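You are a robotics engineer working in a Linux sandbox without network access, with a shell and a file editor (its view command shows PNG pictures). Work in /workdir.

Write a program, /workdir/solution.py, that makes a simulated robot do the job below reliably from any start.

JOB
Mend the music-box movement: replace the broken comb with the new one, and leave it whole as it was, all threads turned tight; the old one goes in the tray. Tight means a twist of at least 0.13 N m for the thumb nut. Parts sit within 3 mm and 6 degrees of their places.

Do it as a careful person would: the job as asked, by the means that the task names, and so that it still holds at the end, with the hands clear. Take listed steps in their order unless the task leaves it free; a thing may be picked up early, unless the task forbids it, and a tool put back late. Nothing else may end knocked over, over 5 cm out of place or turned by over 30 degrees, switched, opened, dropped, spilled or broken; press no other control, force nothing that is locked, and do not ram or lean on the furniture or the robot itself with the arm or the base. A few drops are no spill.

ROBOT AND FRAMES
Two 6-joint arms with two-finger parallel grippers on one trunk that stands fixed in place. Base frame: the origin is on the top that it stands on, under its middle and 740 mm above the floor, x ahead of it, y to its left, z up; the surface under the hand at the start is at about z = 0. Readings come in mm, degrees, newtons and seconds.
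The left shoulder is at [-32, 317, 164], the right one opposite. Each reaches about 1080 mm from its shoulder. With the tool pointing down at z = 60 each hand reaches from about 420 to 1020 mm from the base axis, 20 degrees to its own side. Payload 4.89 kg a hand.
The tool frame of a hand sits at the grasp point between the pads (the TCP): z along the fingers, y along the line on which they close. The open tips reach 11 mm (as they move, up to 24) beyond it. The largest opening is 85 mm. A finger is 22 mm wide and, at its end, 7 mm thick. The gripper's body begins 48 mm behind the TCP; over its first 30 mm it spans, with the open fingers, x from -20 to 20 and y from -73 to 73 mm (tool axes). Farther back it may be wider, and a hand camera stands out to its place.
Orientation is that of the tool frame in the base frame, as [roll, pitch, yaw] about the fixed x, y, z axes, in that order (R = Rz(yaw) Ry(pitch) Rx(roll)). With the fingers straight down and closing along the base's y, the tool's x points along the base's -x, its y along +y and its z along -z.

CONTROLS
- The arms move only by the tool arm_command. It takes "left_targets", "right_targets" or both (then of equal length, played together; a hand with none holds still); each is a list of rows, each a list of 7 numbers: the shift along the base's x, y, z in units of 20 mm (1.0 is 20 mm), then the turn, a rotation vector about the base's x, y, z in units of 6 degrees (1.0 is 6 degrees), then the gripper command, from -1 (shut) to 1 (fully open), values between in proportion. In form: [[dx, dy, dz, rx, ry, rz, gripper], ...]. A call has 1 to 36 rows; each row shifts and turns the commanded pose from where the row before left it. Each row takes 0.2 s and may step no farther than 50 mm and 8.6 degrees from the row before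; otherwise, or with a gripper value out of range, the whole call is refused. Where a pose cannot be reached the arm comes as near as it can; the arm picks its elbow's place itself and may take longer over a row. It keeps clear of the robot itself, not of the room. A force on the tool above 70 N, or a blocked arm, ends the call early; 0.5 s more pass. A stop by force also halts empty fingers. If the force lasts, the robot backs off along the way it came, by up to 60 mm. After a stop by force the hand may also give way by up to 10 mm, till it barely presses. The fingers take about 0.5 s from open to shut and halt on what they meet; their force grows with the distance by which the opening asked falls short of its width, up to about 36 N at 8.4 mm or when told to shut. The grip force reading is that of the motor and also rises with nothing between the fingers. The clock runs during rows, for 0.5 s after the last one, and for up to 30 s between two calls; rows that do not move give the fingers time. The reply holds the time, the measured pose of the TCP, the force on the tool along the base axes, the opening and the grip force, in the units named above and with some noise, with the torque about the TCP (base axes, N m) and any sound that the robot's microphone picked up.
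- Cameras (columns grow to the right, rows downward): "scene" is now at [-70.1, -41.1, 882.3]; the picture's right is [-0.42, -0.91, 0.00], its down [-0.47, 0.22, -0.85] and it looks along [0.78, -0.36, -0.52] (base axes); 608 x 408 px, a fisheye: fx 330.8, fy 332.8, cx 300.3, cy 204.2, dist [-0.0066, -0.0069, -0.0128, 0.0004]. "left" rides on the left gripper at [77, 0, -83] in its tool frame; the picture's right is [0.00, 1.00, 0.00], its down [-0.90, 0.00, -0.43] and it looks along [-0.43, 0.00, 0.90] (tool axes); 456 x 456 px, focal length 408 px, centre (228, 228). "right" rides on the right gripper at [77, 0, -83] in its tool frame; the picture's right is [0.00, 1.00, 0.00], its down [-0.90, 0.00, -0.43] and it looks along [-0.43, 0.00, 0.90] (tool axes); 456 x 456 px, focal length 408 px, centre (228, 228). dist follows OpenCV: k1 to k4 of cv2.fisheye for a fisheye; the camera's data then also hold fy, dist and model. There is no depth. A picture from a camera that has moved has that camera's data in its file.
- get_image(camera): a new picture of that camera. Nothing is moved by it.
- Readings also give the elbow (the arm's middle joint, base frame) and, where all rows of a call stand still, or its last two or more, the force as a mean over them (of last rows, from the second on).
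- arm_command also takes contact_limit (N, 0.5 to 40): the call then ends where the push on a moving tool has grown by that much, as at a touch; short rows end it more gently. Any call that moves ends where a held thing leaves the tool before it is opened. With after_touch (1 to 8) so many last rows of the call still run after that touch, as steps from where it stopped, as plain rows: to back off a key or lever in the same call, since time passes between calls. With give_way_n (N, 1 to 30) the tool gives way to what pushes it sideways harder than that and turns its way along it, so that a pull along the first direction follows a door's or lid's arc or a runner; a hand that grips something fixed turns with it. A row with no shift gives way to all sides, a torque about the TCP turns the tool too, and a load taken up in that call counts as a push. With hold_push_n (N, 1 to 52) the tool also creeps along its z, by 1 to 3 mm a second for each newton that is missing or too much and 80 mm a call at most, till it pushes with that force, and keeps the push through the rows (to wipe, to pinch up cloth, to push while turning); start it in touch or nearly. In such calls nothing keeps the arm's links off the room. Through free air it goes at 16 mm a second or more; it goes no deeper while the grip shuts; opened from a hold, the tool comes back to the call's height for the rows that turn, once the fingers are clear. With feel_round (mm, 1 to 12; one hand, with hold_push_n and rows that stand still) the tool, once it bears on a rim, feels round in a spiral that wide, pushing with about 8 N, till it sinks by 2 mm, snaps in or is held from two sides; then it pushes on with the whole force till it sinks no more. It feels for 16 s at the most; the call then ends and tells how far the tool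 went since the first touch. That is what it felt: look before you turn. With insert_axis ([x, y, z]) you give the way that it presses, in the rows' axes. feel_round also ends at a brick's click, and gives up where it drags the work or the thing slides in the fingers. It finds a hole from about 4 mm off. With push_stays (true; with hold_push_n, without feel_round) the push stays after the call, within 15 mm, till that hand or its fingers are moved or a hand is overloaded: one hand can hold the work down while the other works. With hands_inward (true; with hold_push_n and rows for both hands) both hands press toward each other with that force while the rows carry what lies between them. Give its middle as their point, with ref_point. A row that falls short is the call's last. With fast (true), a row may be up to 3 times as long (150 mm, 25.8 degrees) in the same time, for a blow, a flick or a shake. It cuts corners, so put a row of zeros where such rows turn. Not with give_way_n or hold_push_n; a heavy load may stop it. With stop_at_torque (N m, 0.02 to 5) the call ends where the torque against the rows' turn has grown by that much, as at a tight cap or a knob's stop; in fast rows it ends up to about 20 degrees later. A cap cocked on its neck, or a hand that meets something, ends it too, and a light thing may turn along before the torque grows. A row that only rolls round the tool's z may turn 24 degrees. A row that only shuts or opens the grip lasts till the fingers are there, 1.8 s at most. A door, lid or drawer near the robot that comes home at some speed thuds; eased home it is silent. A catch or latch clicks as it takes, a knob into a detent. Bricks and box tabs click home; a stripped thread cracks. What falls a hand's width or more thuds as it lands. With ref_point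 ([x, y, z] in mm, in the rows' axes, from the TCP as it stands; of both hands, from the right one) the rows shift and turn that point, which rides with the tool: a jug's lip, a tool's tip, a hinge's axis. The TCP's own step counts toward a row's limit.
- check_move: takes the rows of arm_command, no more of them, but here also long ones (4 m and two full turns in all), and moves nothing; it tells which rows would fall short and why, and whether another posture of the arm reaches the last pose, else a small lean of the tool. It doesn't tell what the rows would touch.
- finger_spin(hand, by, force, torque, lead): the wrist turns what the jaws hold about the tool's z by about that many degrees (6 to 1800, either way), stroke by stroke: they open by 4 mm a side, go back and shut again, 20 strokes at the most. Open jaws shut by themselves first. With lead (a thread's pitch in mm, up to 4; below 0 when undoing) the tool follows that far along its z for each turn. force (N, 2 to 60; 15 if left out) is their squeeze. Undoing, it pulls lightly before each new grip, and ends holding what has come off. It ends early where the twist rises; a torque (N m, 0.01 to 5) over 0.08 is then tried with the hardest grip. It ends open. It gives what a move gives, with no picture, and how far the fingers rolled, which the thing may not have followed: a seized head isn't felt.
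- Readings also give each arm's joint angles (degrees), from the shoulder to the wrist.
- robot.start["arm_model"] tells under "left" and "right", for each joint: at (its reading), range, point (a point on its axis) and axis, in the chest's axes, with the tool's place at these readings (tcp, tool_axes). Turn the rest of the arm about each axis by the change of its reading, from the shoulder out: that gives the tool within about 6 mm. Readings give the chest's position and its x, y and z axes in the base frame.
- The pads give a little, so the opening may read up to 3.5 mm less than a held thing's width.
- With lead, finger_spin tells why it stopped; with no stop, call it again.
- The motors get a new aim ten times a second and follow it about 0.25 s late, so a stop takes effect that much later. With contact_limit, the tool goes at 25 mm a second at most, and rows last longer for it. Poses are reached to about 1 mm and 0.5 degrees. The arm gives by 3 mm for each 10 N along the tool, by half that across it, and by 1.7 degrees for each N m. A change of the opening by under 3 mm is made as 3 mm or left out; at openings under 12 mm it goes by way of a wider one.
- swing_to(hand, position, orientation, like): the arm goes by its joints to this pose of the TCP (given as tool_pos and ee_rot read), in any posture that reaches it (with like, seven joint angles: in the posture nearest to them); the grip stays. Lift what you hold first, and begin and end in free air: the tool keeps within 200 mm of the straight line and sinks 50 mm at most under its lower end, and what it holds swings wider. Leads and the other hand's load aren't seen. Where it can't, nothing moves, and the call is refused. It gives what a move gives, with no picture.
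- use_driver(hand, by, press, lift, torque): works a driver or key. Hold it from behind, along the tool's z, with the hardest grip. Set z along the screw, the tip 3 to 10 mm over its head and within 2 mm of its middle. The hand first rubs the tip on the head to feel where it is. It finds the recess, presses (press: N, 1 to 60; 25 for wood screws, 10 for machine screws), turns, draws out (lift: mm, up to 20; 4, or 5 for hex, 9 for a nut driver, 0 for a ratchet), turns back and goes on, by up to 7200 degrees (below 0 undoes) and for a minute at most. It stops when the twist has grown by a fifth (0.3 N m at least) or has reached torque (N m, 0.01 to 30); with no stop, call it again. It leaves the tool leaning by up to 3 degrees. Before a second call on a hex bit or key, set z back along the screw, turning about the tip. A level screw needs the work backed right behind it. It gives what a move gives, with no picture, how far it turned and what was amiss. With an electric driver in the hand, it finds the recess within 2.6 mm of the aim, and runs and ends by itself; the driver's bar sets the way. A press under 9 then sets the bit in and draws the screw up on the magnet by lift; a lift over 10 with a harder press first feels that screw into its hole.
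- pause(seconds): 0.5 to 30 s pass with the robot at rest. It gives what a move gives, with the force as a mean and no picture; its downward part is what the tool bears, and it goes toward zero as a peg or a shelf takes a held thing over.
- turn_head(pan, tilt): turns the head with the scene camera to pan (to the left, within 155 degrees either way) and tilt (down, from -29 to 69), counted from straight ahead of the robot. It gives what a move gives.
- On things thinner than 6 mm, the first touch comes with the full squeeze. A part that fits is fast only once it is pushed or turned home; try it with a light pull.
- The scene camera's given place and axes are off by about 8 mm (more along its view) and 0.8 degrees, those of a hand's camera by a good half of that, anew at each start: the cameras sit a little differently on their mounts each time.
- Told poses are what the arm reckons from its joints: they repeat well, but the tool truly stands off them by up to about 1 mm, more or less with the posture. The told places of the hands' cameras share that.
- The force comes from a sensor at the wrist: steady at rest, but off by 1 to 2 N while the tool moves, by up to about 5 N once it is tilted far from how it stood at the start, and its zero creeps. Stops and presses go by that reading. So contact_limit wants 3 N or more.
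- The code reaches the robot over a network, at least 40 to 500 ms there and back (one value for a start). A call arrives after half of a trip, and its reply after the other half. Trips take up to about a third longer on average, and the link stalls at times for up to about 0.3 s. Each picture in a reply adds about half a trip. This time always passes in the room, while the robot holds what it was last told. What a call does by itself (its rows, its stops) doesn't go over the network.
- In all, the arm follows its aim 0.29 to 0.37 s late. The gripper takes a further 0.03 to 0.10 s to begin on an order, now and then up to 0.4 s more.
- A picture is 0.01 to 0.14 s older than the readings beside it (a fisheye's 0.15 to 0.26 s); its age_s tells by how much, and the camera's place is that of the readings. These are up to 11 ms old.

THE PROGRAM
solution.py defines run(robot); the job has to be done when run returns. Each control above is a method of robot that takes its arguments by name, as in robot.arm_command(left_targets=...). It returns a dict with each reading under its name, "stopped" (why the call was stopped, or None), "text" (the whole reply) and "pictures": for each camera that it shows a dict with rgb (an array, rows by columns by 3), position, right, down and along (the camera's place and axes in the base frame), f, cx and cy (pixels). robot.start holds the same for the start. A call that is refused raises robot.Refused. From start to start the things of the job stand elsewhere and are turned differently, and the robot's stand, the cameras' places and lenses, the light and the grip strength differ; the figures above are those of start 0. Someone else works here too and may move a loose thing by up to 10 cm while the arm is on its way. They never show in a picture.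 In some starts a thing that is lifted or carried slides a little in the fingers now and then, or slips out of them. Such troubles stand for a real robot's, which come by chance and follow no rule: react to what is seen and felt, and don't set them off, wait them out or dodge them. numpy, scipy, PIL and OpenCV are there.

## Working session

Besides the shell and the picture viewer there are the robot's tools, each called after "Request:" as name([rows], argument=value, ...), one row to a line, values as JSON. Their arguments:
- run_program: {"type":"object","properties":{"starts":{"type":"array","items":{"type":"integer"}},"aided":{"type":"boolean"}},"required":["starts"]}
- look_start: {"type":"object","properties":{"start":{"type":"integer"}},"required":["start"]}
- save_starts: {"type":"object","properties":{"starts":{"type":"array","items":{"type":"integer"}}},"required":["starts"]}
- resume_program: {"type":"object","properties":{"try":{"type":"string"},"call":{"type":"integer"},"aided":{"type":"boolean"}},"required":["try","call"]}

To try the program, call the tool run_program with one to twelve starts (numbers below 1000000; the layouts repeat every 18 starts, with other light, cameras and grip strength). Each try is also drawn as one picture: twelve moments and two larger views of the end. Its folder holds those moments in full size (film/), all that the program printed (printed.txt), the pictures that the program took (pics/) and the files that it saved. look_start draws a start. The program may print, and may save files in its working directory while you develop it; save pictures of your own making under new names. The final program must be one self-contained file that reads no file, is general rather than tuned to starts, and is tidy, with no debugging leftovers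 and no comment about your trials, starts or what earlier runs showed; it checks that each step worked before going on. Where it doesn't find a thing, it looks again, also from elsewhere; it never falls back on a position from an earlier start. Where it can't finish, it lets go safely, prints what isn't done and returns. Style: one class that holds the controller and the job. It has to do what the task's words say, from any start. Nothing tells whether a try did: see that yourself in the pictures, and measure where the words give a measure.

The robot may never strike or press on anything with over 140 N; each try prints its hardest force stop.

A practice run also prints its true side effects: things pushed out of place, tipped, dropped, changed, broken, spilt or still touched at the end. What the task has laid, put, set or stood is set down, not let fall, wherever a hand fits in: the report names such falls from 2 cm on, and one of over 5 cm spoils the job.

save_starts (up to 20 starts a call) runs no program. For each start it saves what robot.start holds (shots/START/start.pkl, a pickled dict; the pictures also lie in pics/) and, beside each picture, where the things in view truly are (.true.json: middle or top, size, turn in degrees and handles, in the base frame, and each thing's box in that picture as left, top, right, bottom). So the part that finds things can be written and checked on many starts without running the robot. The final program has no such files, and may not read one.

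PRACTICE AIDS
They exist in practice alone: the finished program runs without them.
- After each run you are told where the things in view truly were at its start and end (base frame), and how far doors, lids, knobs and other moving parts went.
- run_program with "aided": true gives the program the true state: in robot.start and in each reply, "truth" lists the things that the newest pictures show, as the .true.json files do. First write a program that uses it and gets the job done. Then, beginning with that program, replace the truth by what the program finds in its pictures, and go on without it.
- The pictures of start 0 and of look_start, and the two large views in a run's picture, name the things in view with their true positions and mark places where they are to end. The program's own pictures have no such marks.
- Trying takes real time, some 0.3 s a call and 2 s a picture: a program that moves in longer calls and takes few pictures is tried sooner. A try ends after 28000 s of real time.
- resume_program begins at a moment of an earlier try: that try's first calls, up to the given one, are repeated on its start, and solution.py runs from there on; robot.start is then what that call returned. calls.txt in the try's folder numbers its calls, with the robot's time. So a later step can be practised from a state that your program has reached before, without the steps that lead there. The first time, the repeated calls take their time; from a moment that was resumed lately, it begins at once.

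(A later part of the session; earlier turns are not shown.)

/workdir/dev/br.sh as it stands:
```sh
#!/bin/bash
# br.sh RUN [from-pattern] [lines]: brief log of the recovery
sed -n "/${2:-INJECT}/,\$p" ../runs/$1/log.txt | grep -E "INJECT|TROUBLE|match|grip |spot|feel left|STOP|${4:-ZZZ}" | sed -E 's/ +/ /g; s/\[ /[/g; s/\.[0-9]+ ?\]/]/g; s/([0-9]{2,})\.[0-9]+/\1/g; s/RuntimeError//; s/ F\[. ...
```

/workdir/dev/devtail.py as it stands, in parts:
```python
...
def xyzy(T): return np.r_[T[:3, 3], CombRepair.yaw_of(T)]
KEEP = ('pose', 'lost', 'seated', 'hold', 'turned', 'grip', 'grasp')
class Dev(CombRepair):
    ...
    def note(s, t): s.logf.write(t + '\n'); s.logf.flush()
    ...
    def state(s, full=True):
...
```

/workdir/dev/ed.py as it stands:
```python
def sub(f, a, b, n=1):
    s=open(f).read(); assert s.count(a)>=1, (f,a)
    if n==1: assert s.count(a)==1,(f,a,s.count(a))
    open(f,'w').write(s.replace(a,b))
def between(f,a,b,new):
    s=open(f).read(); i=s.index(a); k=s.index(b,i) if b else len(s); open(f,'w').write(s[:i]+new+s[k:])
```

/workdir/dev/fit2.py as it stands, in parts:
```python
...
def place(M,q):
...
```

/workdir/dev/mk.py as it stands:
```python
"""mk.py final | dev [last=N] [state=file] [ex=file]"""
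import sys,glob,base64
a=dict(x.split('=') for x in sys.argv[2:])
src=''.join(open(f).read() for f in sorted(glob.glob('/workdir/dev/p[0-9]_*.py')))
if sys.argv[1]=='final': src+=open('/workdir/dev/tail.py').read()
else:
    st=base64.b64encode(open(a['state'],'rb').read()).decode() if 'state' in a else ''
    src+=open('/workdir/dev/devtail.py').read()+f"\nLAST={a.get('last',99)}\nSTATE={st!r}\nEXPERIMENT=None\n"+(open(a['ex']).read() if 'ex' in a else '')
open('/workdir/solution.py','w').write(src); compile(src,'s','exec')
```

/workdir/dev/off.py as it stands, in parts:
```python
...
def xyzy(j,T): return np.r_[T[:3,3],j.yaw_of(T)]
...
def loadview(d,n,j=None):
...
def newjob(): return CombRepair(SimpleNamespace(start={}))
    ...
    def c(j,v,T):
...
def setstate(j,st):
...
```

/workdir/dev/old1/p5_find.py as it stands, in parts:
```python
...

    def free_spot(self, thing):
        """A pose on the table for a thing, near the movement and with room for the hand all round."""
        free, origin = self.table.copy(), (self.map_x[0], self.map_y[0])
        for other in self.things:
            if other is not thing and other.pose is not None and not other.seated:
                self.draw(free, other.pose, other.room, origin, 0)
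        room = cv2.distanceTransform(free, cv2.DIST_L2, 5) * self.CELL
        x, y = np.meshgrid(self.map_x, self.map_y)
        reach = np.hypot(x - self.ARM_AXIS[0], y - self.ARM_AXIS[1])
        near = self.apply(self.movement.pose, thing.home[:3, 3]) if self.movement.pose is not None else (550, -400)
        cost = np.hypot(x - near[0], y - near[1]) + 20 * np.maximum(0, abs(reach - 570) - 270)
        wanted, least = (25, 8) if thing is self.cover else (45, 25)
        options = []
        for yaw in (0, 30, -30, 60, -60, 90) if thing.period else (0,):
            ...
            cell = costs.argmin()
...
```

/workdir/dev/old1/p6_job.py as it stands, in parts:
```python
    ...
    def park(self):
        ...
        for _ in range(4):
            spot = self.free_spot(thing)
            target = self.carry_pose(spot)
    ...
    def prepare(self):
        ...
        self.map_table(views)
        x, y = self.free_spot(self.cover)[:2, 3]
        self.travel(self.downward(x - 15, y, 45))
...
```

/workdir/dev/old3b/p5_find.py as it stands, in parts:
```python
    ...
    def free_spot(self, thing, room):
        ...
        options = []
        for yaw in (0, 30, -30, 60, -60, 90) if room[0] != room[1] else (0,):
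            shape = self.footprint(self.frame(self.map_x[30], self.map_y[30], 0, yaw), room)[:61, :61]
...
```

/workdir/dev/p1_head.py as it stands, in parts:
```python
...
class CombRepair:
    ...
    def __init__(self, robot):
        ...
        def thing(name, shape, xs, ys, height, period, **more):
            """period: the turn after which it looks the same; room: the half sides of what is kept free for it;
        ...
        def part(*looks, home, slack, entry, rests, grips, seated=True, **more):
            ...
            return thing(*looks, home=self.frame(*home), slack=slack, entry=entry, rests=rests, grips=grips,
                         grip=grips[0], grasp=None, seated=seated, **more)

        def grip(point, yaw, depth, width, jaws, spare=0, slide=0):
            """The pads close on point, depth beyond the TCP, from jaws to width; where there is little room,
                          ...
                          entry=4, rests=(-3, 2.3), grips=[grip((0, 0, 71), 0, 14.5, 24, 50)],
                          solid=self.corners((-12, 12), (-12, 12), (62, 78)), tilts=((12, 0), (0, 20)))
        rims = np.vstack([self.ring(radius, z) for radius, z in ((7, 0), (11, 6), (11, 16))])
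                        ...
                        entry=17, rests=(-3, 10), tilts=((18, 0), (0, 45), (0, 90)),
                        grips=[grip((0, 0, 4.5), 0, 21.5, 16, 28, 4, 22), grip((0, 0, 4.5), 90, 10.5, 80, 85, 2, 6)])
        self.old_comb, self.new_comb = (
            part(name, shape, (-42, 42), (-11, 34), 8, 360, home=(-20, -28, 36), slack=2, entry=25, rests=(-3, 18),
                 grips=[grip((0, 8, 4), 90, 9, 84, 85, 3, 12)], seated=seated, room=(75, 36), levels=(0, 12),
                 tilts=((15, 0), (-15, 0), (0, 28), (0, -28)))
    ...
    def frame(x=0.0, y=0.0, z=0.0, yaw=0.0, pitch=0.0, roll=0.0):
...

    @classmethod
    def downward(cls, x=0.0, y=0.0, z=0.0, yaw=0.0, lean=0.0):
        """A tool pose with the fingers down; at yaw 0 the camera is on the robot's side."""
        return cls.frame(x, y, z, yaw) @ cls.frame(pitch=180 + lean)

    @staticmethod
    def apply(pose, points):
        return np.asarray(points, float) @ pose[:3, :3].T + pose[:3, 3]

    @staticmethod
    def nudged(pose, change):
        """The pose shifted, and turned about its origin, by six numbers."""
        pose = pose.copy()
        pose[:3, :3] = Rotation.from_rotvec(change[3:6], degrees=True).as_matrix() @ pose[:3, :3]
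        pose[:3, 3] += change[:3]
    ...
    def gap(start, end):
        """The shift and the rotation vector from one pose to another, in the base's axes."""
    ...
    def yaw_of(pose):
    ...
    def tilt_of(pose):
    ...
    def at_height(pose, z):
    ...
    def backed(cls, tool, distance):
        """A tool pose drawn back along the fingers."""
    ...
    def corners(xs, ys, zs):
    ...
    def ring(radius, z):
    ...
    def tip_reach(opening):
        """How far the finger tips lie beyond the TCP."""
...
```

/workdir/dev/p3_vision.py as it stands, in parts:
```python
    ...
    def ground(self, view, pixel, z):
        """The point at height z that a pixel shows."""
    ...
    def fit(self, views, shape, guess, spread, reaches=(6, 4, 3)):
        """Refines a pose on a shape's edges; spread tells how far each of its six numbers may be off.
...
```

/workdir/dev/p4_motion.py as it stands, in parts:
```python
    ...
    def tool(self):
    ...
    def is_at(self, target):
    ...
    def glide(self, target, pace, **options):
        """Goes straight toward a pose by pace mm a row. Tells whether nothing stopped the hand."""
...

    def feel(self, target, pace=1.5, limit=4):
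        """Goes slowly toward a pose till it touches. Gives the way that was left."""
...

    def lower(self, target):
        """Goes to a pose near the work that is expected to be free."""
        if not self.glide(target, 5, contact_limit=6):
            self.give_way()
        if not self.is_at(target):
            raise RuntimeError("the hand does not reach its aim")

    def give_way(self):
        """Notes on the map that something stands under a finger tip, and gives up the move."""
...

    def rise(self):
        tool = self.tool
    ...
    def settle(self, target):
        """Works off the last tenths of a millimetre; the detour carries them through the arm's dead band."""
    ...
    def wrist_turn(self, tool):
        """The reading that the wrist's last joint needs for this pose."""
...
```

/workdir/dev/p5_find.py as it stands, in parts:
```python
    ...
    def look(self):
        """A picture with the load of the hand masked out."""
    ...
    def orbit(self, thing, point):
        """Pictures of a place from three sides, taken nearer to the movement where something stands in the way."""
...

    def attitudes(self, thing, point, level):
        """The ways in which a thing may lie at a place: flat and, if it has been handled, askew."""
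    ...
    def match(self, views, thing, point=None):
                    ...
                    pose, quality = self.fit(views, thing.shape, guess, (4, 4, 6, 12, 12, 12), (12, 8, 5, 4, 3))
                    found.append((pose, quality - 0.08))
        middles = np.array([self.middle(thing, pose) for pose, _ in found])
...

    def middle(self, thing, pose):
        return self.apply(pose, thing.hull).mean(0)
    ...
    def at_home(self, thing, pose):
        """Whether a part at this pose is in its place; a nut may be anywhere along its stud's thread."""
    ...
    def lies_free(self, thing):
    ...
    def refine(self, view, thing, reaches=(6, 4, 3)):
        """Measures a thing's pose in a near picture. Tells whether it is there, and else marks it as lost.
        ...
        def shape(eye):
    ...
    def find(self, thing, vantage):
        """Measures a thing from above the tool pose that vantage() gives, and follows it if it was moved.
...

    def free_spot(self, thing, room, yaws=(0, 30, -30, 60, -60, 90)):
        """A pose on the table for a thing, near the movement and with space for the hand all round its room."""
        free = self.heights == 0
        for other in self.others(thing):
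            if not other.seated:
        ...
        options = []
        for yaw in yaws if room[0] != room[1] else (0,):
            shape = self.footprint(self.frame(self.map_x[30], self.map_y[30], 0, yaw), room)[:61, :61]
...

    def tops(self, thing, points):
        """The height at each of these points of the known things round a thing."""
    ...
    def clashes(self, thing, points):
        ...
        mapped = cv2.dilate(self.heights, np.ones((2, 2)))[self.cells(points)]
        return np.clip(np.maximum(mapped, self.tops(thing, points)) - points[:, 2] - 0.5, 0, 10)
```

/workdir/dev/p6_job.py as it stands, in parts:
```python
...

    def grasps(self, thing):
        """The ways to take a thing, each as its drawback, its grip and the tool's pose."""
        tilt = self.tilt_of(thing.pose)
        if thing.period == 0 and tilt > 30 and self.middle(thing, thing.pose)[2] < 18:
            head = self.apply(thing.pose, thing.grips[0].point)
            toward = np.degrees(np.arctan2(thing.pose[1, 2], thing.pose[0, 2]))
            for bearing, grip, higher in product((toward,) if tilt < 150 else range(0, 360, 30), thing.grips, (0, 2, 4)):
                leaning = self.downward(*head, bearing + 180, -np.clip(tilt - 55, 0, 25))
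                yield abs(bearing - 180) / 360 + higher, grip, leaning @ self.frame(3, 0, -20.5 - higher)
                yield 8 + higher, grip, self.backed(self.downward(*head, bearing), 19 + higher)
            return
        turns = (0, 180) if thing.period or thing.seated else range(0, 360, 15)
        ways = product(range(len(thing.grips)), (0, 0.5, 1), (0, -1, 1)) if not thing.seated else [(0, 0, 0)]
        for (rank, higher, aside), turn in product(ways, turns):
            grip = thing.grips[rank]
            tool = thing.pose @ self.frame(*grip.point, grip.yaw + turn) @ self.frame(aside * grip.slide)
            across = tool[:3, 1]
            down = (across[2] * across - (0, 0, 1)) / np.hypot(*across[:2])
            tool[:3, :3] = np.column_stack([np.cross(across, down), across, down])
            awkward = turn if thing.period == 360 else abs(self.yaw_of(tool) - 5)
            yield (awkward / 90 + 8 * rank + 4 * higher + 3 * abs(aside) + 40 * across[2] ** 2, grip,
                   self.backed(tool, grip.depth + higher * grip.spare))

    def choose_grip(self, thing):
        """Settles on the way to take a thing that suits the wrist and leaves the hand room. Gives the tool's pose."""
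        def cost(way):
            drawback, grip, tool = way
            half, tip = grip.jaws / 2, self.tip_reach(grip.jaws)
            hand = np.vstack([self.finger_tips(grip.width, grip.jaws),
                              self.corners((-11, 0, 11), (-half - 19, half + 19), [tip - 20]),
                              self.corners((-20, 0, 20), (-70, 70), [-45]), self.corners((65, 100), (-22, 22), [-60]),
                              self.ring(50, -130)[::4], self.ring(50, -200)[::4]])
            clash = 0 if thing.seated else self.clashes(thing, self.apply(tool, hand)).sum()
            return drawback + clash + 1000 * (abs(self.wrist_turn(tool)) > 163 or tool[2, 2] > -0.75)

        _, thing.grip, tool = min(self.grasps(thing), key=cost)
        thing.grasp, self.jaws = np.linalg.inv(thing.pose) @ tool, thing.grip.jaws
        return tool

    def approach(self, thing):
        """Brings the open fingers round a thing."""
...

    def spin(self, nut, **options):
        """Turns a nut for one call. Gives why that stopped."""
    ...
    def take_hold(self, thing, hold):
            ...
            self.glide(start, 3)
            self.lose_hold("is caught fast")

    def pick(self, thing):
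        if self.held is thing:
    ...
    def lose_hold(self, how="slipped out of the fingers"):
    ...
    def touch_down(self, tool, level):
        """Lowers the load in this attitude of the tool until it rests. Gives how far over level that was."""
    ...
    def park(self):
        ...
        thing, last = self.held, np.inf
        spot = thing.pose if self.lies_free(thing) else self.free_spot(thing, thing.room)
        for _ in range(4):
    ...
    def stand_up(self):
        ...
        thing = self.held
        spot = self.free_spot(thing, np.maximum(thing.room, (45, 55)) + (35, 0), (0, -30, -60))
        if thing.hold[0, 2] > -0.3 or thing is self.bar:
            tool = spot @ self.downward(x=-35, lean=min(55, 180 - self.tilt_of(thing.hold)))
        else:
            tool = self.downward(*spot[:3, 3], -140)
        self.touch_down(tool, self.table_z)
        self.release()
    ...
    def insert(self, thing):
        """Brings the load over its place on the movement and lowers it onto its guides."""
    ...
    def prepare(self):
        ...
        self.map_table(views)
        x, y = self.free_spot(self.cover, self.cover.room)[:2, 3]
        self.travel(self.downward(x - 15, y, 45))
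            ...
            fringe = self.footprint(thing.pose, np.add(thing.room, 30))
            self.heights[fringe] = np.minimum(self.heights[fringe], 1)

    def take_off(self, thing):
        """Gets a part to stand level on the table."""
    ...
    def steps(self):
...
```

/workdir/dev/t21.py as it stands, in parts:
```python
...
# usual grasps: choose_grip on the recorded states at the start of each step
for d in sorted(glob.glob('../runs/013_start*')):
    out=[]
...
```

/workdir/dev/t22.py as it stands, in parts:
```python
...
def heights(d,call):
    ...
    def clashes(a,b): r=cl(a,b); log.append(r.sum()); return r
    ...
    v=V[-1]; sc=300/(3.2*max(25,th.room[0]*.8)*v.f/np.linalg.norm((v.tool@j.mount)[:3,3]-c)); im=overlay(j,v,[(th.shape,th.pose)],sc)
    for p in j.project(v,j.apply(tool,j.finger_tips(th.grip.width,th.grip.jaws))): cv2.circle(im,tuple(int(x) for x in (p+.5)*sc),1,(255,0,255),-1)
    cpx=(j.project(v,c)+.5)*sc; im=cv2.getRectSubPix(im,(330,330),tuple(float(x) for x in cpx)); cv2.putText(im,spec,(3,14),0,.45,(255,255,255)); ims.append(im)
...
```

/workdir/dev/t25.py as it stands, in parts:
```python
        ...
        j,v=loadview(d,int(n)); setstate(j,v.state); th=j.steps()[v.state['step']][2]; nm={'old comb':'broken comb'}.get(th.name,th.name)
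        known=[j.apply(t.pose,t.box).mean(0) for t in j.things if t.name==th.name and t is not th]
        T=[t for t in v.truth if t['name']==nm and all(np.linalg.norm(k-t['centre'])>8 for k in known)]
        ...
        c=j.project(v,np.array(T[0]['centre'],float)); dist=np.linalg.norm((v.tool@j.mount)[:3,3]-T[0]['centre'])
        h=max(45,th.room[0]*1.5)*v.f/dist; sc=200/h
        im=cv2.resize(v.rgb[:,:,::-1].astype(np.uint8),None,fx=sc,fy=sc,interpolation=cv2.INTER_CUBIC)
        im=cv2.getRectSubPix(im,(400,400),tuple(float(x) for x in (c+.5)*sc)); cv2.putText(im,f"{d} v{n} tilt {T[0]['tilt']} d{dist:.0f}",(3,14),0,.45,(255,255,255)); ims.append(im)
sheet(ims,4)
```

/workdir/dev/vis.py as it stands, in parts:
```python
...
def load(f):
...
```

```bash
cd /workdir/dev && echo == 39; ./br.sh 018_start39 INJECT.clamp 34 'fit v'; for s in 30 31; do ./br.sh 018_start$s INJECT.thumb 4; done; grep -A3 INJECT ../runs/018_start3[01]/log.txt -B1 | cut -c1-130
```

```text
== 39
INJECT clamp bar
TROUBLE ('the clamp bar slipped out of the fingers')
 grip clamp bar jaws 28 at [0. 0. 26.] yaw -3 lean 0
 fit v55 movement_model -> [733 -331 0.26 -2] q 0.97 moved [1.37 -1.37 0. -0]
 fit v55 plate_model -> [733 -331 0.63 -2] q 0.97 moved [-0.05 -0.05 0.38 -0. ]
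 fit v55 shape -> [733 -331 0.33 -2] q 0.80 moved [-0.06 0.01 0. -0]
 fit v55 bar_model -> [711 -356 44 -3] q 0.23 moved [-0.5 1.88 0. -0]
 match [56, 57, 58] clamp bar at [554 -283 79] q 0.73 (31s) mid [555 -279 9] yaw -1 tilt 0 TRUE [([556, -280, 5], 0)]
 grip clamp bar jaws 28 at [0.16 -0. 26. ] yaw -1 lean 0
 fit v59 bar_model -> [553 -279 4.57 -0] q 0.73 moved [-2.01 -0.29 0.01 0]
 fit v60 bar_model -> [550 -279 4.57 -0] q 0.75 moved [-2.76 -0.03 0.02 0]
 feel left -0.27
 fit v61 bar_model -> [549 -279 4.57 -0] q 0.71 moved [-1.44 0.24 0.01 0]
 #213 [551, -279, 66] [179, 0.0, 179] STOP stopped in row 2 (right hand): the held thing left the tool; the commanded pose is now the measured one
TROUBLE ('the clamp bar slipped out of the fingers')
 grip clamp bar jaws 28 at [0. 0. 26.] yaw -3 lean 0
 fit v62 movement_model -> [733 -331 0.33 -2] q 0.97 moved [-0.22 0.21 0. 0]
 fit v62 plate_model -> [733 -331 0.32 -2] q 0.97 moved [0. 0. -0.01 0. ]
 fit v62 shape -> [733 -331 0.33 -2] q 0.79 moved [-0.07 0.01 0. -0]
 fit v62 bar_model -> [711 -356 44 -3] q 0.20 moved [-0.65 1.71 0. -0]
 match [63, 64, 65] clamp bar at [549 -279. 45] q 0.69 (26s) mid [557 -246 9] yaw -4 tilt 4 TRUE [([558, -247, 5], 180)]
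 match [66, 67, 68] clamp bar at [557 -246 9] q 0.72 (26s) mid [559 -246 9] yaw 176 tilt 1 TRUE [([558, -247, 5], 180)]
 grip clamp bar jaws 85 at [0. -0.05 15. ] yaw 86 lean 0
 fit v69 bar_model -> [558 -247 4.7 175] q 0.53 moved [0.81 1.44 0.01 -0]
 grip clamp bar jaws 28 at [-0. 0. 26.] yaw -3 lean 0
 fit v70 movement_model -> [733 -331 0.33 -2] q 0.97 moved [0.07 -0.15 0. 0]
 fit v70 plate_model -> [733 -331 0.41 -2] q 0.97 moved [-0.01 -0.01 0.08 -0. ]
 fit v70 shape -> [733 -331 0.33 -2] q 0.80 moved [-0.06 0.01 0. -0]
 fit v70 bar_model -> [711 -356 44 -3] q 0.20 moved [-0.58 1.82 0. -0]
 match [71, 72, 73] clamp bar at [559 -246 9] q 0.73 (27s) mid [559 -246 9] yaw 176 tilt 0 TRUE [([558, -247, 5], 180)]
 grip clamp bar jaws 85 at [0. 0.05 15. ] yaw 86 lean 0
 fit v74 bar_model -> [556 -247 4.81 175] q 0.51 moved [2.44 1.3 -0.02 0]
 grip clamp bar jaws 28 at [0. 0. 26.] yaw -3 lean 0
 fit v75 movement_model -> [733 -331 0.33 -2] q 0.97 moved [0.02 -0.01 0. 0]
INJECT thumb nut
TROUBLE ('the thumb nut slipped out of the fingers')
 grip thumb nut jaws 36 at [0. 0. 26] yaw 26 lean 0
 match [15, 16, 17] thumb nut at [639 -411 99] q 0.30 (7s) mid [596 -345 51] yaw 12 tilt 72 TRUE [([689, -352, 61], 0)]
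INJECT thumb nut
TROUBLE ('the thumb nut slipped out of the fingers')
 grip thumb nut jaws 36 at [0. 0. 26] yaw 9 lean 0
 match [25, 26, 27] thumb nut at [663 -455 98] q 0.25 (7s) mid [621 -420 53] yaw -170 tilt 51 TRUE [([688, -413, 61], 0)]
../runs/018_start30/log.txt-  #46 arm_co t277.0 [640.0, -375.4, 118.6] [-179.5, -0.7, -33.7] F[0.1, 0.4, -0.3] T[-0.07, 0.03, -0.0
../runs/018_start30/log.txt:INJECT thumb nut
../runs/018_start30/log.txt-  #47 arm_co t280.3 [638.8, -412.0, 118.4] [-179.3, -0.6, -79.5] F[0.4, 0.9, 0.2] T[-0.1, 0.05, -0.01]
../runs/018_start30/log.txt-     right joints allow a turn about the tool's z of: [280.0, -60.0] | heard: thud, thud
../runs/018_start30/log.txt-  #48 arm_co t281.4 [638.8, -412.0, 118.4] [-179.3, -0.6, -79.5] F[0.1, 0.8, 0.1] T[-0.1, 0.02, -0.01]
--
../runs/018_start31/log.txt-  #27 arm_co t70.8 [677.3, -387.4, 170.1] [180.0, 0.0, -171.1] F[-0.1, -0.3, -2.4] T[0.05, 0.0, -0.01]
../runs/018_start31/log.txt:INJECT dust cover
../runs/018_start31/log.txt-  #28 arm_co t74.2 [602.8, -415.0, 169.6] [179.9, 0.0, -174.5] F[-0.2, -0.1, -0.4] T[0.04, -0.01, -0.0
../runs/018_start31/log.txt-  #29 arm_co t75.6 [602.8, -415.0, 169.6] [179.9, 0.0, -174.5] F[-0.1, 0.3, 0.1] T[-0.02, 0.01, 0.0] o
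../runs/018_start31/log.txt-  #30 arm_co t77.7 [602.8, -415.0, 169.6] [179.9, 0.0, -174.5] F[-0.1, 0.1, -0.2] T[0.0, 0.01, -0.01] 
--
../runs/018_start31/log.txt-  #75 arm_co t393.5 [634.9, -420.8, 117.7] [179.1, 0.0, -40.5] F[0.2, -0.1, -0.6] T[0.03, 0.03, -0.02]
../runs/018_start31/log.txt:INJECT thumb nut
../runs/018_start31/log.txt-  #76 arm_co t397.4 [663.7, -454.7, 117.6] [179.3, -0.2, -95.0] F[-0.1, 0.2, 0.2] T[-0.04, 0.01, 0.0] 
../runs/018_start31/log.txt-     right joints allow a turn about the tool's z of: [270.0, -70.0] | heard: thud, thud
../runs/018_start31/log.txt-  #77 arm_co t398.9 [663.7, -454.7, 117.6] [179.3, -0.2, -94.9] F[0.1, 0.1, 0.4] T[-0.01, 0.03, 0.0] o
```

```bash
cd /workdir/dev && sed -i 's/j.apply(t.pose,t.box).mean(0)/j.middle(t,t.pose)/; s/sc=200\/h/sc=140\/h/; s/(400,400)/(280,280)/; s/sheet(ims,4)/sheet(ims,5)/' t25.py && python3 t25.py 018_start28:15,16,17,43 018_start37:25,26,27 018_start39:67,69 018_start39:57
cat > t31.py <<'EOF'
from off import *
import re
# discrepancy of the plate in orbit views, in the tool frame
for d in sorted(x.split('/')[-1] for x in glob.glob('../runs/018_start*')):
    out=[]
    for ns in re.findall(r'match \[(\d+), (\d+), (\d+)\] [a-z ]+ at \[',open(f'../runs/{d}/log.txt').read()):
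        j=newjob(); V=[loadview(d,int(n),j)[1] for n in ns]; setstate(j,V[0].state); r=[]
        for v in V:
            p,q=j.fit([v],j.plate_model,j.movement.pose,(4,4,0,0,0,2),(8,5,3)); c=j.ground(v,v.centre,26); 
            e=v.tool[:3,:3].T@(j.apply(p@np.linalg.inv(j.movement.pose),c)-c)
            if q>.75: r.append(f'{e[0]:.1f},{e[1]:.1f}')
        if len(r)==3: out.append(f'z{V[0].tool[2,3]:.0f}:'+' '.join(r))
    print(d[9:],' | '.join(out[:3]))
EOF
python3 t31.py
```

```text
28 z163:0.8,0.4 0.1,0.1 0.3,-0.0 | z163:0.4,0.0 0.5,0.0 0.2,0.3 | z164:0.6,0.1 0.4,-0.0 0.5,0.4
29 
30 z162:0.2,-0.2 0.0,0.2 -0.6,0.7 | z164:0.4,-0.1 0.3,0.3 -0.5,0.6 | z164:0.4,-0.3 0.2,0.3 -0.4,0.5
31 z262:0.1,-0.3 -0.1,-0.2 0.8,0.6 | z262:0.1,0.0 0.5,-0.2 0.5,0.4 | z164:0.2,0.1 -0.2,0.2 -0.5,-0.3
32 z164:-0.8,-0.5 0.3,0.3 -1.0,0.2
33 z263:-0.3,-0.1 -0.2,0.6 -1.1,-0.1 | z262:-0.4,-0.3 -0.3,0.1 -0.7,0.3 | z164:-0.2,-0.2 -0.1,0.2 -0.9,0.8
34 z163:-0.1,-0.3 0.3,0.5 0.0,-0.2 | z164:-0.2,-0.2 0.0,0.6 -0.2,-0.6 | z165:-0.3,-0.1 0.2,0.6 0.2,-0.6
35 z263:-0.5,0.6 -0.9,0.1 -1.0,0.1
36 z165:0.0,-0.4 0.1,0.4 -0.5,-0.1
37 z164:-0.6,0.1 -1.5,0.6 -2.1,0.5 | z164:-0.5,-0.1 -1.4,0.8 -2.3,-0.0 | z164:-0.6,-0.2 -1.3,0.8 -1.8,0.1
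38 z164:-1.0,0.1 -0.5,0.0 0.3,0.2 | z164:-0.9,-0.0 -0.5,-0.7 -0.1,0.6 | z164:-0.8,-0.3 -0.0,-0.2 -0.6,0.6
39 z164:-2.3,-1.0 -2.7,0.6 -2.7,0.8
```

View /workdir/pics/a.png

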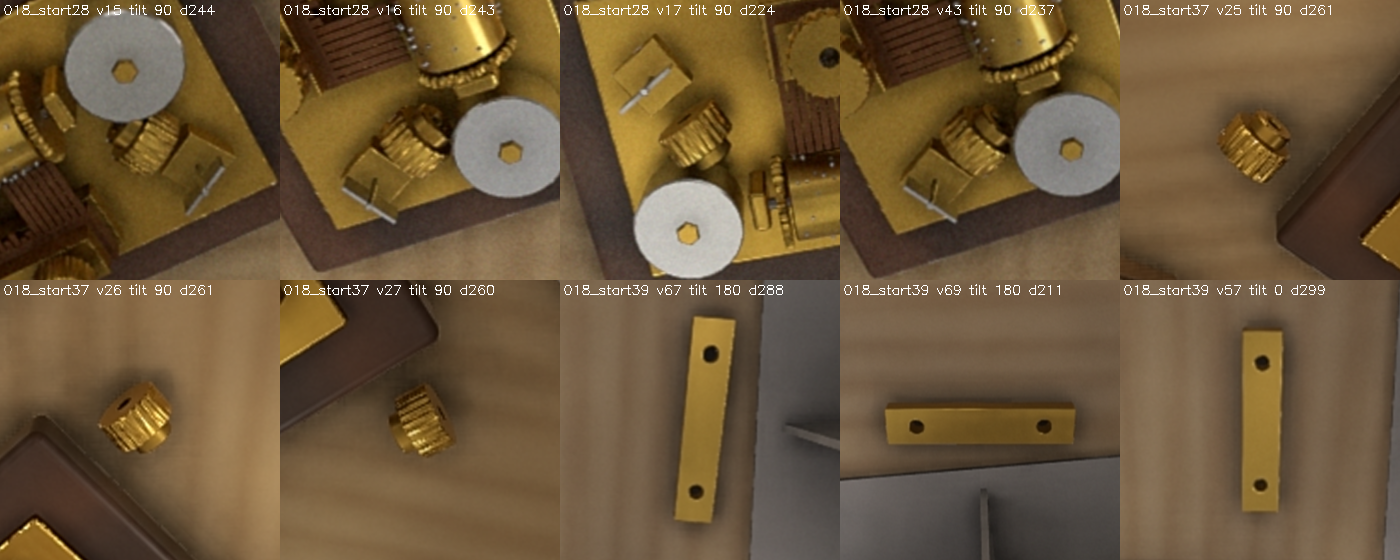

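```bash
cd /workdir/dev; grep -E '^  #(9[3-7]|10[89]|11[01]) ' ../runs/018_start33/log.txt | sed 's/stopped in.*//' | cut -c1-170; ls ../runs/018_start33/film; python3 - <<'EOF'
import cv2,glob,numpy as np
f=sorted(glob.glob('../runs/018_start33/film/*')); a=cv2.imread(f[-1]); b=cv2.imread(f[-3]); print(a.shape,b.shape)
cv2.imwrite('/workdir/pics/a.png',np.hstack([cv2.resize(x,(int(x.shape[1]*480/x.shape[0]),480)) for x in (a,b)]))
EOF
```

```text
  #94 arm_co t391.5 [558.3, -402.2, 117.6] [-179.5, 25.0, 163.6] F[0.6, -0.2, 0.7] T[0.05, 0.07, 0.02] o28.1 g0.1  
  #96 arm_co t394.8 [579.0, -408.5, 74.6] [-179.9, 25.2, 163.5] F[0.1, 0.2, 0.8] T[-0.03, -0.07, 0.03] o28.1 g0.0 {'contact_limit': 6} STOP 
  #97 arm_co t396.1 [557.9, -402.1, 117.5] [180.0, 25.1, 163.5] F[0.0, 0.1, -0.1] T[-0.02, -0.05, 0.02] o28.4 g0.1  
  #108 arm_co t412.8 [588.1, -411.1, 51.9] [180.0, 25.1, 163.5] F[0.2, 0.4, 0.4] T[-0.06, 0.0, 0.02] o35.9 g0.0 {'contact_limit': 6} 
  #110 arm_co t414.2 [590.1, -411.3, 44.7] [180.0, 25.1, 163.5] F[0.4, 0.2, 0.5] T[-0.03, 0.04, 0.0] o35.9 g0.1 {'contact_limit': 6} 
  #111 arm_co t415.7 [591.8, -412.3, 42.7] [180.0, 25.1, 163.5] F[0.2, 0.4, 0.5] T[-0.02, 0.02, 0.0] o35.9 g0.1 {'contact_limit': 4} STOP 
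00_0s.png
01_18s.png
02_54s.png
03_73s.png
04_106s.png
05_146s.png
06_163s.png
07_336s.png
08_397s.png
09_473s.png
10_574s.png
11_651s.png
(400, 640, 3) (400, 640, 3)
```

View /workdir/pics/a.png

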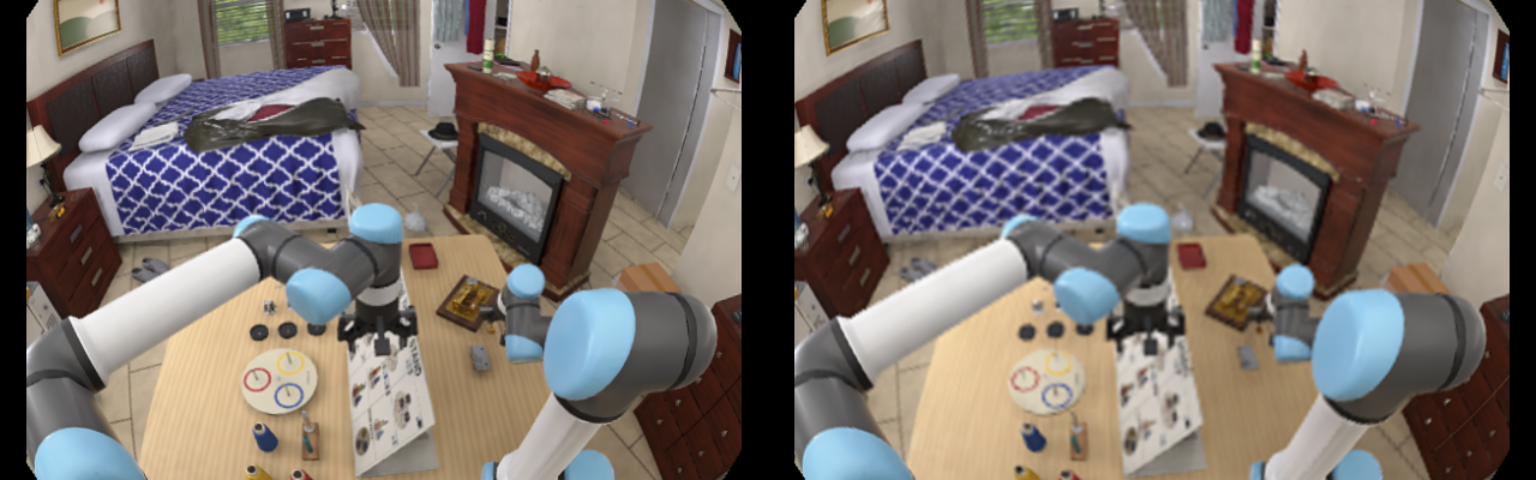

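```bash
cd /workdir/dev && mkdir -p old4a && cp p?_*.py old4a/ && python3 - <<'EOF'
from ed import *
f='p1_head.py'
sub(f,'grip=grips[0], grasp=None, seated=seated','grip=grips[0], grasp=None, failed=[], seated=seated')
sub(f,'def grip(point, yaw, depth, width, jaws, spare=0, slide=0):','def grip(point, yaw, depth, width, jaws, spare=3.5, slide=0):')
sub(f,'16, 28, 4, 22), grip((0, 0, 4.5), 90, 10.5, 80, 85, 2, 6)]','16, 28, 4.5, 22), grip((0, 0, 4.5), 90, 10.5, 80, 85, 3.5, 6)]')
sub(f,'84, 85, 3, 12)','84, 85, 3.5, 12)')
between(f,'    @classmethod\n    def finger_tips',None,'''    @classmethod
    def hand_points(cls, width, jaws):
        """Points on what the finger tips sweep as they close from jaws to width, and on the fingers' links,
        the gripper's body, the camera and the wrist."""
        half, tip = jaws / 2, cls.tip_reach(jaws)
        sides = np.linspace(width / 2 + 1, half + 7, 5)
        return np.vstack([cls.corners(np.linspace(-11, 11, 7), np.r_[-sides, sides], [cls.tip_reach(width)]),
                          cls.corners((-11, 0, 11), (-half - 19, half + 19), [tip - 20]),
                          cls.corners((-15, 0, 15), (-half - 32, half + 32), [tip - 48]),
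                          cls.corners((-20, 0, 20), (-70, -35, 0, 35, 70), [-48]),
                          cls.corners((65, 100), (-22, 22), [-60]),
                          *(cls.ring(50, z)[::2] for z in range(-120, -310, -30))])

''')
f='p4_motion.py'
between(f,'    def lower(','    def rise(','''    def lower(self, target):
        """Goes to a pose near the work that is expected to be free."""
        if not self.glide(target, 5, contact_limit=6):
            raise RuntimeError("something is in the hand's way")
        if not self.is_at(target):
            raise RuntimeError("the hand does not reach its aim")

''')
f='p5_find.py'
sub(f,'''    def attitudes(self''','''    def trim_mount(self):
        """Takes out the tilt of the camera that the fingers leave open: from all sides, the movement has to be
        seen at one place."""
        views = self.orbit(self.movement, self.movement.pose[:3, 3])
        fits = [self.fit([view], self.plate_model, self.movement.pose, (5, 5, 0, 0, 0, 3), (10, 6, 4, 3)) for view in views]
        if min(quality for _, quality in fits) > self.SURE:
            terms = np.vstack([np.hstack([view.tool[:2, :2], np.eye(2)]) for view in views])
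            error = np.linalg.lstsq(terms, np.concatenate([pose[:2, 3] for pose, _ in fits]), rcond=None)[0]
            pitch, roll = np.degrees(error[:2] / (views[0].tool[2, 3] - 41)) * [-1, 1]
            self.mount = self.frame(z=15, pitch=pitch, roll=roll) @ self.frame(z=-15) @ self.mount

    def attitudes(self''')
sub(f,'found.append((pose, quality - 0.08))','found.append((self.rested(thing, pose), quality - 0.08))')
sub(f,'''    def middle(self''','''    def rested(self, thing, pose):
        """A pose that is nearly one of lying flat on the table, made exactly so."""
        for z in self.table_z + np.array(thing.levels):
            if self.tilt_of(pose) < 4 and abs(pose[2, 3] - z) < 6:
                return self.frame(*pose[:2, 3], z, self.yaw_of(pose))
        return pose

    def middle(self''')
sub(f,'def free_spot(self, thing, room, yaws=(0, 30, -30, 60, -60, 90)):','def free_spot(self, thing):')
sub(f,'for yaw in yaws if room[0]','for yaw in (0, 30, -30, 60, -60, 90) if room[0]')
sub(f,'        free = self.heights == 0\n','        free, room = self.heights == 0, thing.room\n')
sub(f,'- points[:, 2] - 0.5, 0, 10)','- points[:, 2] - 0.5, 0, 30)')
sub(f,'''    def tops(self''','''    def leaning_spot(self, thing, lean):
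        """A tool pose low over the table at which the leaning hand has room, and its load after it."""
        hand = self.hand_points(thing.grip.width, thing.grip.jaws)
        ground = np.vstack([self.ring(share * (max(thing.room) + 35), 0) for share in (0.3, 0.65, 1)])

        def cost(tool):
            points = np.vstack([self.apply(tool, hand), ground + [*tool[:2, 3], 0]])
            return self.clashes(thing, points).sum() + np.linalg.norm(tool[:2, 3] - self.FRONT) / 20

        places = product(range(420, 661, 30), range(-570, -269, 30), (0, -20, 20, -40, 40))
        return min((self.downward(x, y, 20, yaw, lean) for x, y, yaw in places), key=cost)

    def tops(self''')
f='p6_job.py'
sub(f,'self.free_spot(thing, thing.room)','self.free_spot(thing)',0)
sub(f,'self.free_spot(self.cover, self.cover.room)','self.free_spot(self.cover)')
between(f,'    def grasps(','    def spin(','''    def grasps(self, thing):
        """The ways to take a thing, each as its drawback, its grip and the tool's pose.
        A nut that has fallen over is taken as if it stood, best with its top toward the camera."""
        pose, tilt = thing.pose, self.tilt_of(thing.pose)
        if thing.period == 0 and tilt > 30:
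            head, back = self.apply(pose, thing.grips[0].point), np.degrees(np.arctan2(-pose[1, 2], -pose[0, 2]))
            pose = self.frame(*head, back) @ self.frame(z=-thing.grips[0].point[2])
        turns = (0, 180) if thing.period or thing.seated else range(0, 360, 15)
        ways = product(range(len(thing.grips)), (0, -1, 1)) if not thing.seated else [(0, 0)]
        for (rank, aside), turn in product(ways, turns):
            grip = thing.grips[rank]
            tool = pose @ self.frame(*grip.point, grip.yaw + turn) @ self.frame(aside * grip.slide)
            across = tool[:3, 1]
            down = (across[2] * across - (0, 0, 1)) / np.hypot(*across[:2])
            tool[:3, :3] = np.column_stack([np.cross(across, down), across, down])
            awkward = turn / 90 if thing.period == 360 else abs(self.yaw_of(tool) - 5) / 90
            if thing.period == 0 and 30 < tilt < 150:
                awkward = 6 * (turn > 0) + 6 * abs(np.sin(np.radians(2 * turn)))
            yield awkward + 8 * rank + 3 * abs(aside) + 40 * across[2] ** 2, grip, self.backed(tool, grip.depth)

    def choose_grip(self, thing):
        """Settles on the way to take a thing that suits the wrist, leaves the hand room and has not failed before.
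        Gives the tool's pose."""
        def cost(way):
            drawback, grip, tool = way
            if not thing.seated:
                clash = self.clashes(thing, self.apply(tool, self.hand_points(grip.width, grip.jaws)))
                drawback += clash.max() + 4 * max(0, clash.max() - grip.spare) + clash.sum() / 50
                drawback += sum(25 for old in thing.failed if np.linalg.norm(old[:3, 3] - tool[:3, 3]) < 4
                                and abs(old[:3, 1] @ tool[:3, 1]) > 0.9)
            return drawback + 1000 * (abs(self.wrist_turn(tool)) > 163 or tool[2, 2] > -0.75)

        _, thing.grip, tool = min(self.grasps(thing), key=cost)
        thing.grasp, self.jaws = np.linalg.inv(thing.pose) @ tool, thing.grip.jaws
        return tool

    def approach(self, thing):
        """Brings the open fingers round a thing. The grasp counts as failed till the thing has been lifted."""
        self.rise()
        host = self.movement if thing.seated else thing
        self.find(host, lambda: self.choose_grip(thing))
        thing.failed.append(thing.pose @ thing.grasp)
        entry = self.tip_reach(thing.grip.jaws) - self.apply(np.linalg.inv(thing.grasp), thing.hull)[:, 2].min() + 2.5
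        self.lower(self.backed(thing.pose @ thing.grasp, entry + 8))
        view = self.look()
        self.refine(view, host)
        if thing.seated:
            pose, quality = self.fit([view], thing.shape, thing.pose, (1, 1, 0, 0, 0, thing.period > 0))
            if quality > self.SURE and self.at_home(thing, pose):
                thing.pose, host.lost = pose, False
        if host.lost:
            thing.failed.pop()
            raise RuntimeError(f"the {host.name} is not where it was")
        target, thing.lost = thing.pose @ thing.grasp, not (thing.seated or self.lies_free(thing))
        self.lower(self.backed(target, entry))
        if thing.grip.jaws - thing.grip.width < 6:
            self.settle(self.backed(target, entry))
        if self.feel(target) > (2 if thing.seated else thing.grip.spare):
            raise RuntimeError(f"the fingers do not get round the {thing.name}")

''')
sub(f,'''            self.lose_hold("is caught fast")
''','''            self.lose_hold("is caught fast")
        thing.failed = []
''')
between(f,'        spot = self.free_spot(thing, np.maximum','        self.touch_down(tool, self.table_z)','''        if thing.hold[0, 2] > -0.3 or thing is self.bar:
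            tool = self.leaning_spot(thing, min(70, 180 - self.tilt_of(thing.hold)))
        else:
            tool = self.downward(*self.free_spot(thing)[:3, 3], -140)
''')
sub(f,'''            self.heights[fringe] = np.minimum(self.heights[fringe], 1)
''','''            self.heights[fringe] = np.minimum(self.heights[fringe], 1)
        self.trim_mount()
''')
f='devtail.py'
sub(f,"'grip', 'grasp')","'grip', 'grasp', 'failed')")
sub(f,'''    def feel(s''','''    def trim_mount(s):
        m = s.mount; super().trim_mount(); s.note(f'  trim {s.gap(m, s.mount)[1]}')
    def leaning_spot(s, t, lean):
        r = super().leaning_spot(t, lean); s.note(f'  leaning spot {xyzy(r)} lean {lean:.0f} clash {s.clashes(t, s.apply(r, s.hand_points(t.grip.width, t.grip.jaws))).sum():.0f}'); return r
    def feel(s''')
EOF
sed -i 's/j.finger_tips(th.grip.width,th.grip.jaws))/j.hand_points(th.grip.width,th.grip.jaws)[:70])/' t22.py
cat > t32.py <<'EOF'
from off import *
import re
# trim on a recorded orbit, then the near views' disagreement before and after
for d,ns in (('018_start39',None),('018_start37',None),('018_start35',None),('018_start38',None)):
    log=open(f'../runs/{d}/log.txt').read(); best=None
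    for ns in re.findall(r'match \[(\d+), (\d+), (\d+)\] [a-z ]+ at \[',log):
        j=newjob(); V=[loadview(d,int(n),j)[1] for n in ns]; setstate(j,V[0].state); j.orbit=lambda *a:V; m0=j.mount; j.trim_mount()
        if j.mount is not m0: break
    m1=j.mount; print(d,'trim',j.gap(m0,m1)[1]); out={0:[],1:[]}
    N=sorted(set(int(n) for n in re.findall(r'fit v(\d+) movement_model',log)))
    for a in N:
        if a+1 in N:
            for k,m in enumerate((m0,m1)):
                P=[]
                for n in (a,a+1):
                    j,v=loadview(d,n); setstate(j,v.state); j.mount=m; P.append((v,j.fit([v],j.plate_model,j.at_height(j.movement.pose,.3),(4,4,0,0,0,2))))
                if min(p[1][1] for p in P)>.8 and P[0][0].tool[2,3]>P[1][0].tool[2,3]+15: out[k].append((v.tool[:3,:3].T@(P[1][1][0][:3,3]-P[0][1][0][:3,3]))[:2])
    print('   near minus far, before',np.mean(out[0],0),'after',np.mean(out[1],0),len(out[0]))
EOF
export OMP_NUM_THREADS=1; python3 t32.py; sed -i 's/013_start/014_start/; s/np.minimum(40,cv2.imdecode(st\[.heights.\],0))/cv2.imdecode(st["heights"],0).astype(np.float32)/' t21.py; python3 t21.py | cut -c1-200
```

```text
018_start39 trim [-0.    0.92  0.  ]
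   near minus far, before [0.29 0.14] after [-0.14  0.19] 2
018_start37 trim [ 0.07  0.68 -0.  ]
   near minus far, before nan after nan 0
018_start35 trim [ 0.05  0.14 -0.  ]
   near minus far, before [-0.12 -0.14] after [-0.19 -0.08] 1
018_start38 trim [ 0.1   0.15 -0.  ]
   near minus far, before [0.09 0.18] after [0.03 0.25] 2
start11 1:-20 2:-20 3:-20
start14 1:-7 2:-7 3:-7 4:-7 5:82 6:118 7:-90![ 0.  6. 15.]85 8:-60
start15 1:-41 2:-41 3:-41 4:-41 5:49 6:88 7:-0 8:1![-15.5  -0.   11. ]36
start16 1:41 2:41 3:41 3:57![ 2.5   4.33 26.5 ]36 3:57![ 2.5   4.33 26.5 ]36 3:57![ 2.5   4.33 26.5 ]36 3:57![ 2.5   4.33 26.5 ]36 3:57![ 2.5   4.33 26.5 ]36 3:57![ 2.5   4.33 26.5 ]36
start2 1:15 2:15 2:-73![-1.29  4.83 26.5 ]36 2:-73 2:-73 2:-73 2:-73 2:-73
start20 1:15 2:15 3:15 4:14 5:104 6:119 7:90![ 0.  0. 15.]85 8:-0 9:-30 10:-0
start21 1:-3 2:-3 3:-3 4:-3 5:86 5:-94![ 0.   13.25  9.96]85
start3 1:-3 2:-3 3:-3 4:-3 4:83![ 0. -6. 15.]85 4:83![-0. -6. 15.]85 4:83![ 0. -6. 15.]85 4:83![ 0. -6. 15.]85 4:83![ 0. -6. 15.]85 4:83![ 0. -6. 15.]85
start4 1:15 2:15 3:15
start5 1:-39 2:-39 3:-40 4:-39 5:50 6:99 7:30 8:62![ 2.5   4.33 26.5 ]36 9:-0 10:-30
start6 1:7 2:7 3:7 4:6 5:96 6:73 7:-90![ 0.  6. 15.]85 8:-0 9:5 10:-0
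start8 1:-3 2:-3 3:-3 4:-3 5:86 6:95 7:90![ 0.  0. 15.]85 8:0 9:-60 10:0
numpy/_core/fromnumeric.py:3860: RuntimeWarning: Mean of empty slice.
  return _methods._mean(a, axis=axis, dtype=dtype,
numpy/_core/_methods.py:144: RuntimeWarning: invalid value encountered in scalar divide
  ret = ret.dtype.type(ret / rcount)
```

```bash
cd /workdir/dev && cat > /tmp/x.py <<'EOF'
import sys; sys.path.insert(0,'/workdir/dev')
from off import *
for d in ('014_start8','014_start20','018_start34','018_start35','018_start38'):
  for f in sorted(glob.glob(f'../runs/{d}/state[789]_*.pkl')):
    st=pickle.load(open(f,'rb')); j=newjob(); setstate(j,st); j.heights=cv2.imdecode(st['heights'],0).astype(np.float32); th=j.steps()[st['step']][2]
    if th.lost: continue
    w=min(j.grasps(th),key=lambda w:w[0]); P=j.apply(w[2],j.hand_points(w[1].width,w[1].jaws)); c=j.clashes(th,P); t=j.choose_grip(th)
    print(d,st['step'],xyzy(j,th.pose),'clash',c.max().round(1),c.sum().round(1),np.flatnonzero(c)[:6],j.tops(th,P)[c>0][:3],'->',th.grasp[:3,3],th.grip.jaws)
EOF
python3 /tmp/x.py
```

```text
014_start8 7 [ 583.21 -287.26    0.16   -0.13] clash 30.0 90.0 [86 91 96] [0. 0. 0.] -> [ 0.  0. 15.] 85
014_start8 8 [ 563.2  -517.91    0.13    0.  ] clash 0.0 0.0 [] [] -> [-0.   0.  26.5] 36
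014_start8 9 [ 632.22 -544.84    0.1    -0.09] clash 30.0 90.0 [82 87 92] [0. 0. 0.] -> [ 0.   0.  26.5] 36
014_start20 7 [ 350.76 -287.87    0.47   -0.08] clash 30.0 90.0 [86 91 96] [0. 0. 0.] -> [ 0.  0. 15.] 85
014_start20 8 [ 375.35 -356.41    0.41   -0.2 ] clash 0.0 0.0 [] [] -> [ 0.   0.  26.5] 36
014_start20 9 [ 607.23 -375.62    0.47   -0.31] clash 2.9 5.9 [82 87] [78.41 78.41] -> [ 0.   0.  26.5] 36
018_start34 7 [ 551.72 -288.96   -0.38   29.79] clash 0.0 0.0 [] [] -> [-0.  0. 26.] 28
018_start34 8 [ 284.98 -260.81   -0.41   -8.14] clash 0.0 0.0 [] [] -> [ 0.   0.  26.5] 36
018_start34 9 [ 780.85 -292.12   -0.38   -0.21] clash 0.0 0.0 [] [] -> [ 0.   0.  26.5] 36
018_start35 7 [ 511.62 -451.6     0.99    0.49] clash 0.0 0.0 [] [] -> [-0.  0. 26.] 28
018_start35 8 [ 663.07 -492.31    0.99   -0.1 ] clash 0.0 0.0 [] [] -> [-0.   0.  26.5] 36
018_start35 9 [ 594.86 -504.62    0.99   -0.2 ] clash 0.0 0.0 [] [] -> [ 0.   0.  26.5] 36
018_start38 7 [ 355.56 -287.46    0.46    0.11] clash 0.0 0.0 [] [] -> [ 0.  0. 26.] 28
018_start38 8 [ 376.75 -352.31    0.43   -0.3 ] clash 0.0 0.0 [] [] -> [ 0.   0.  26.5] 36
018_start38 9 [ 573.33 -483.72    0.43    0.  ] clash 20.2 1011.4 [1 2 3 4 7 8] [0. 0. 0.] -> [-0.   0.  26.5] 36
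```

```bash
cd /workdir/dev && python3 - <<'EOF'
from ed import *
sub('p1_head.py',"solid=self.corners((-12, 12), (-12, 12), (62, 78)), tilts=((12, 0), (0, 20)))","solid=self.corners((-12, 12), (-12, 12), (62, 78)), tilts=((12, 0), (0, 20)),\n                          blocks=((-85, 85, -55, 55, 57), (-12, 12, -12, 12, 78)))")
EOF
python3 -m pyflakes --version 2>/dev/null; python3 mk.py dev ex=fault.py
```

```text
(no output)
```

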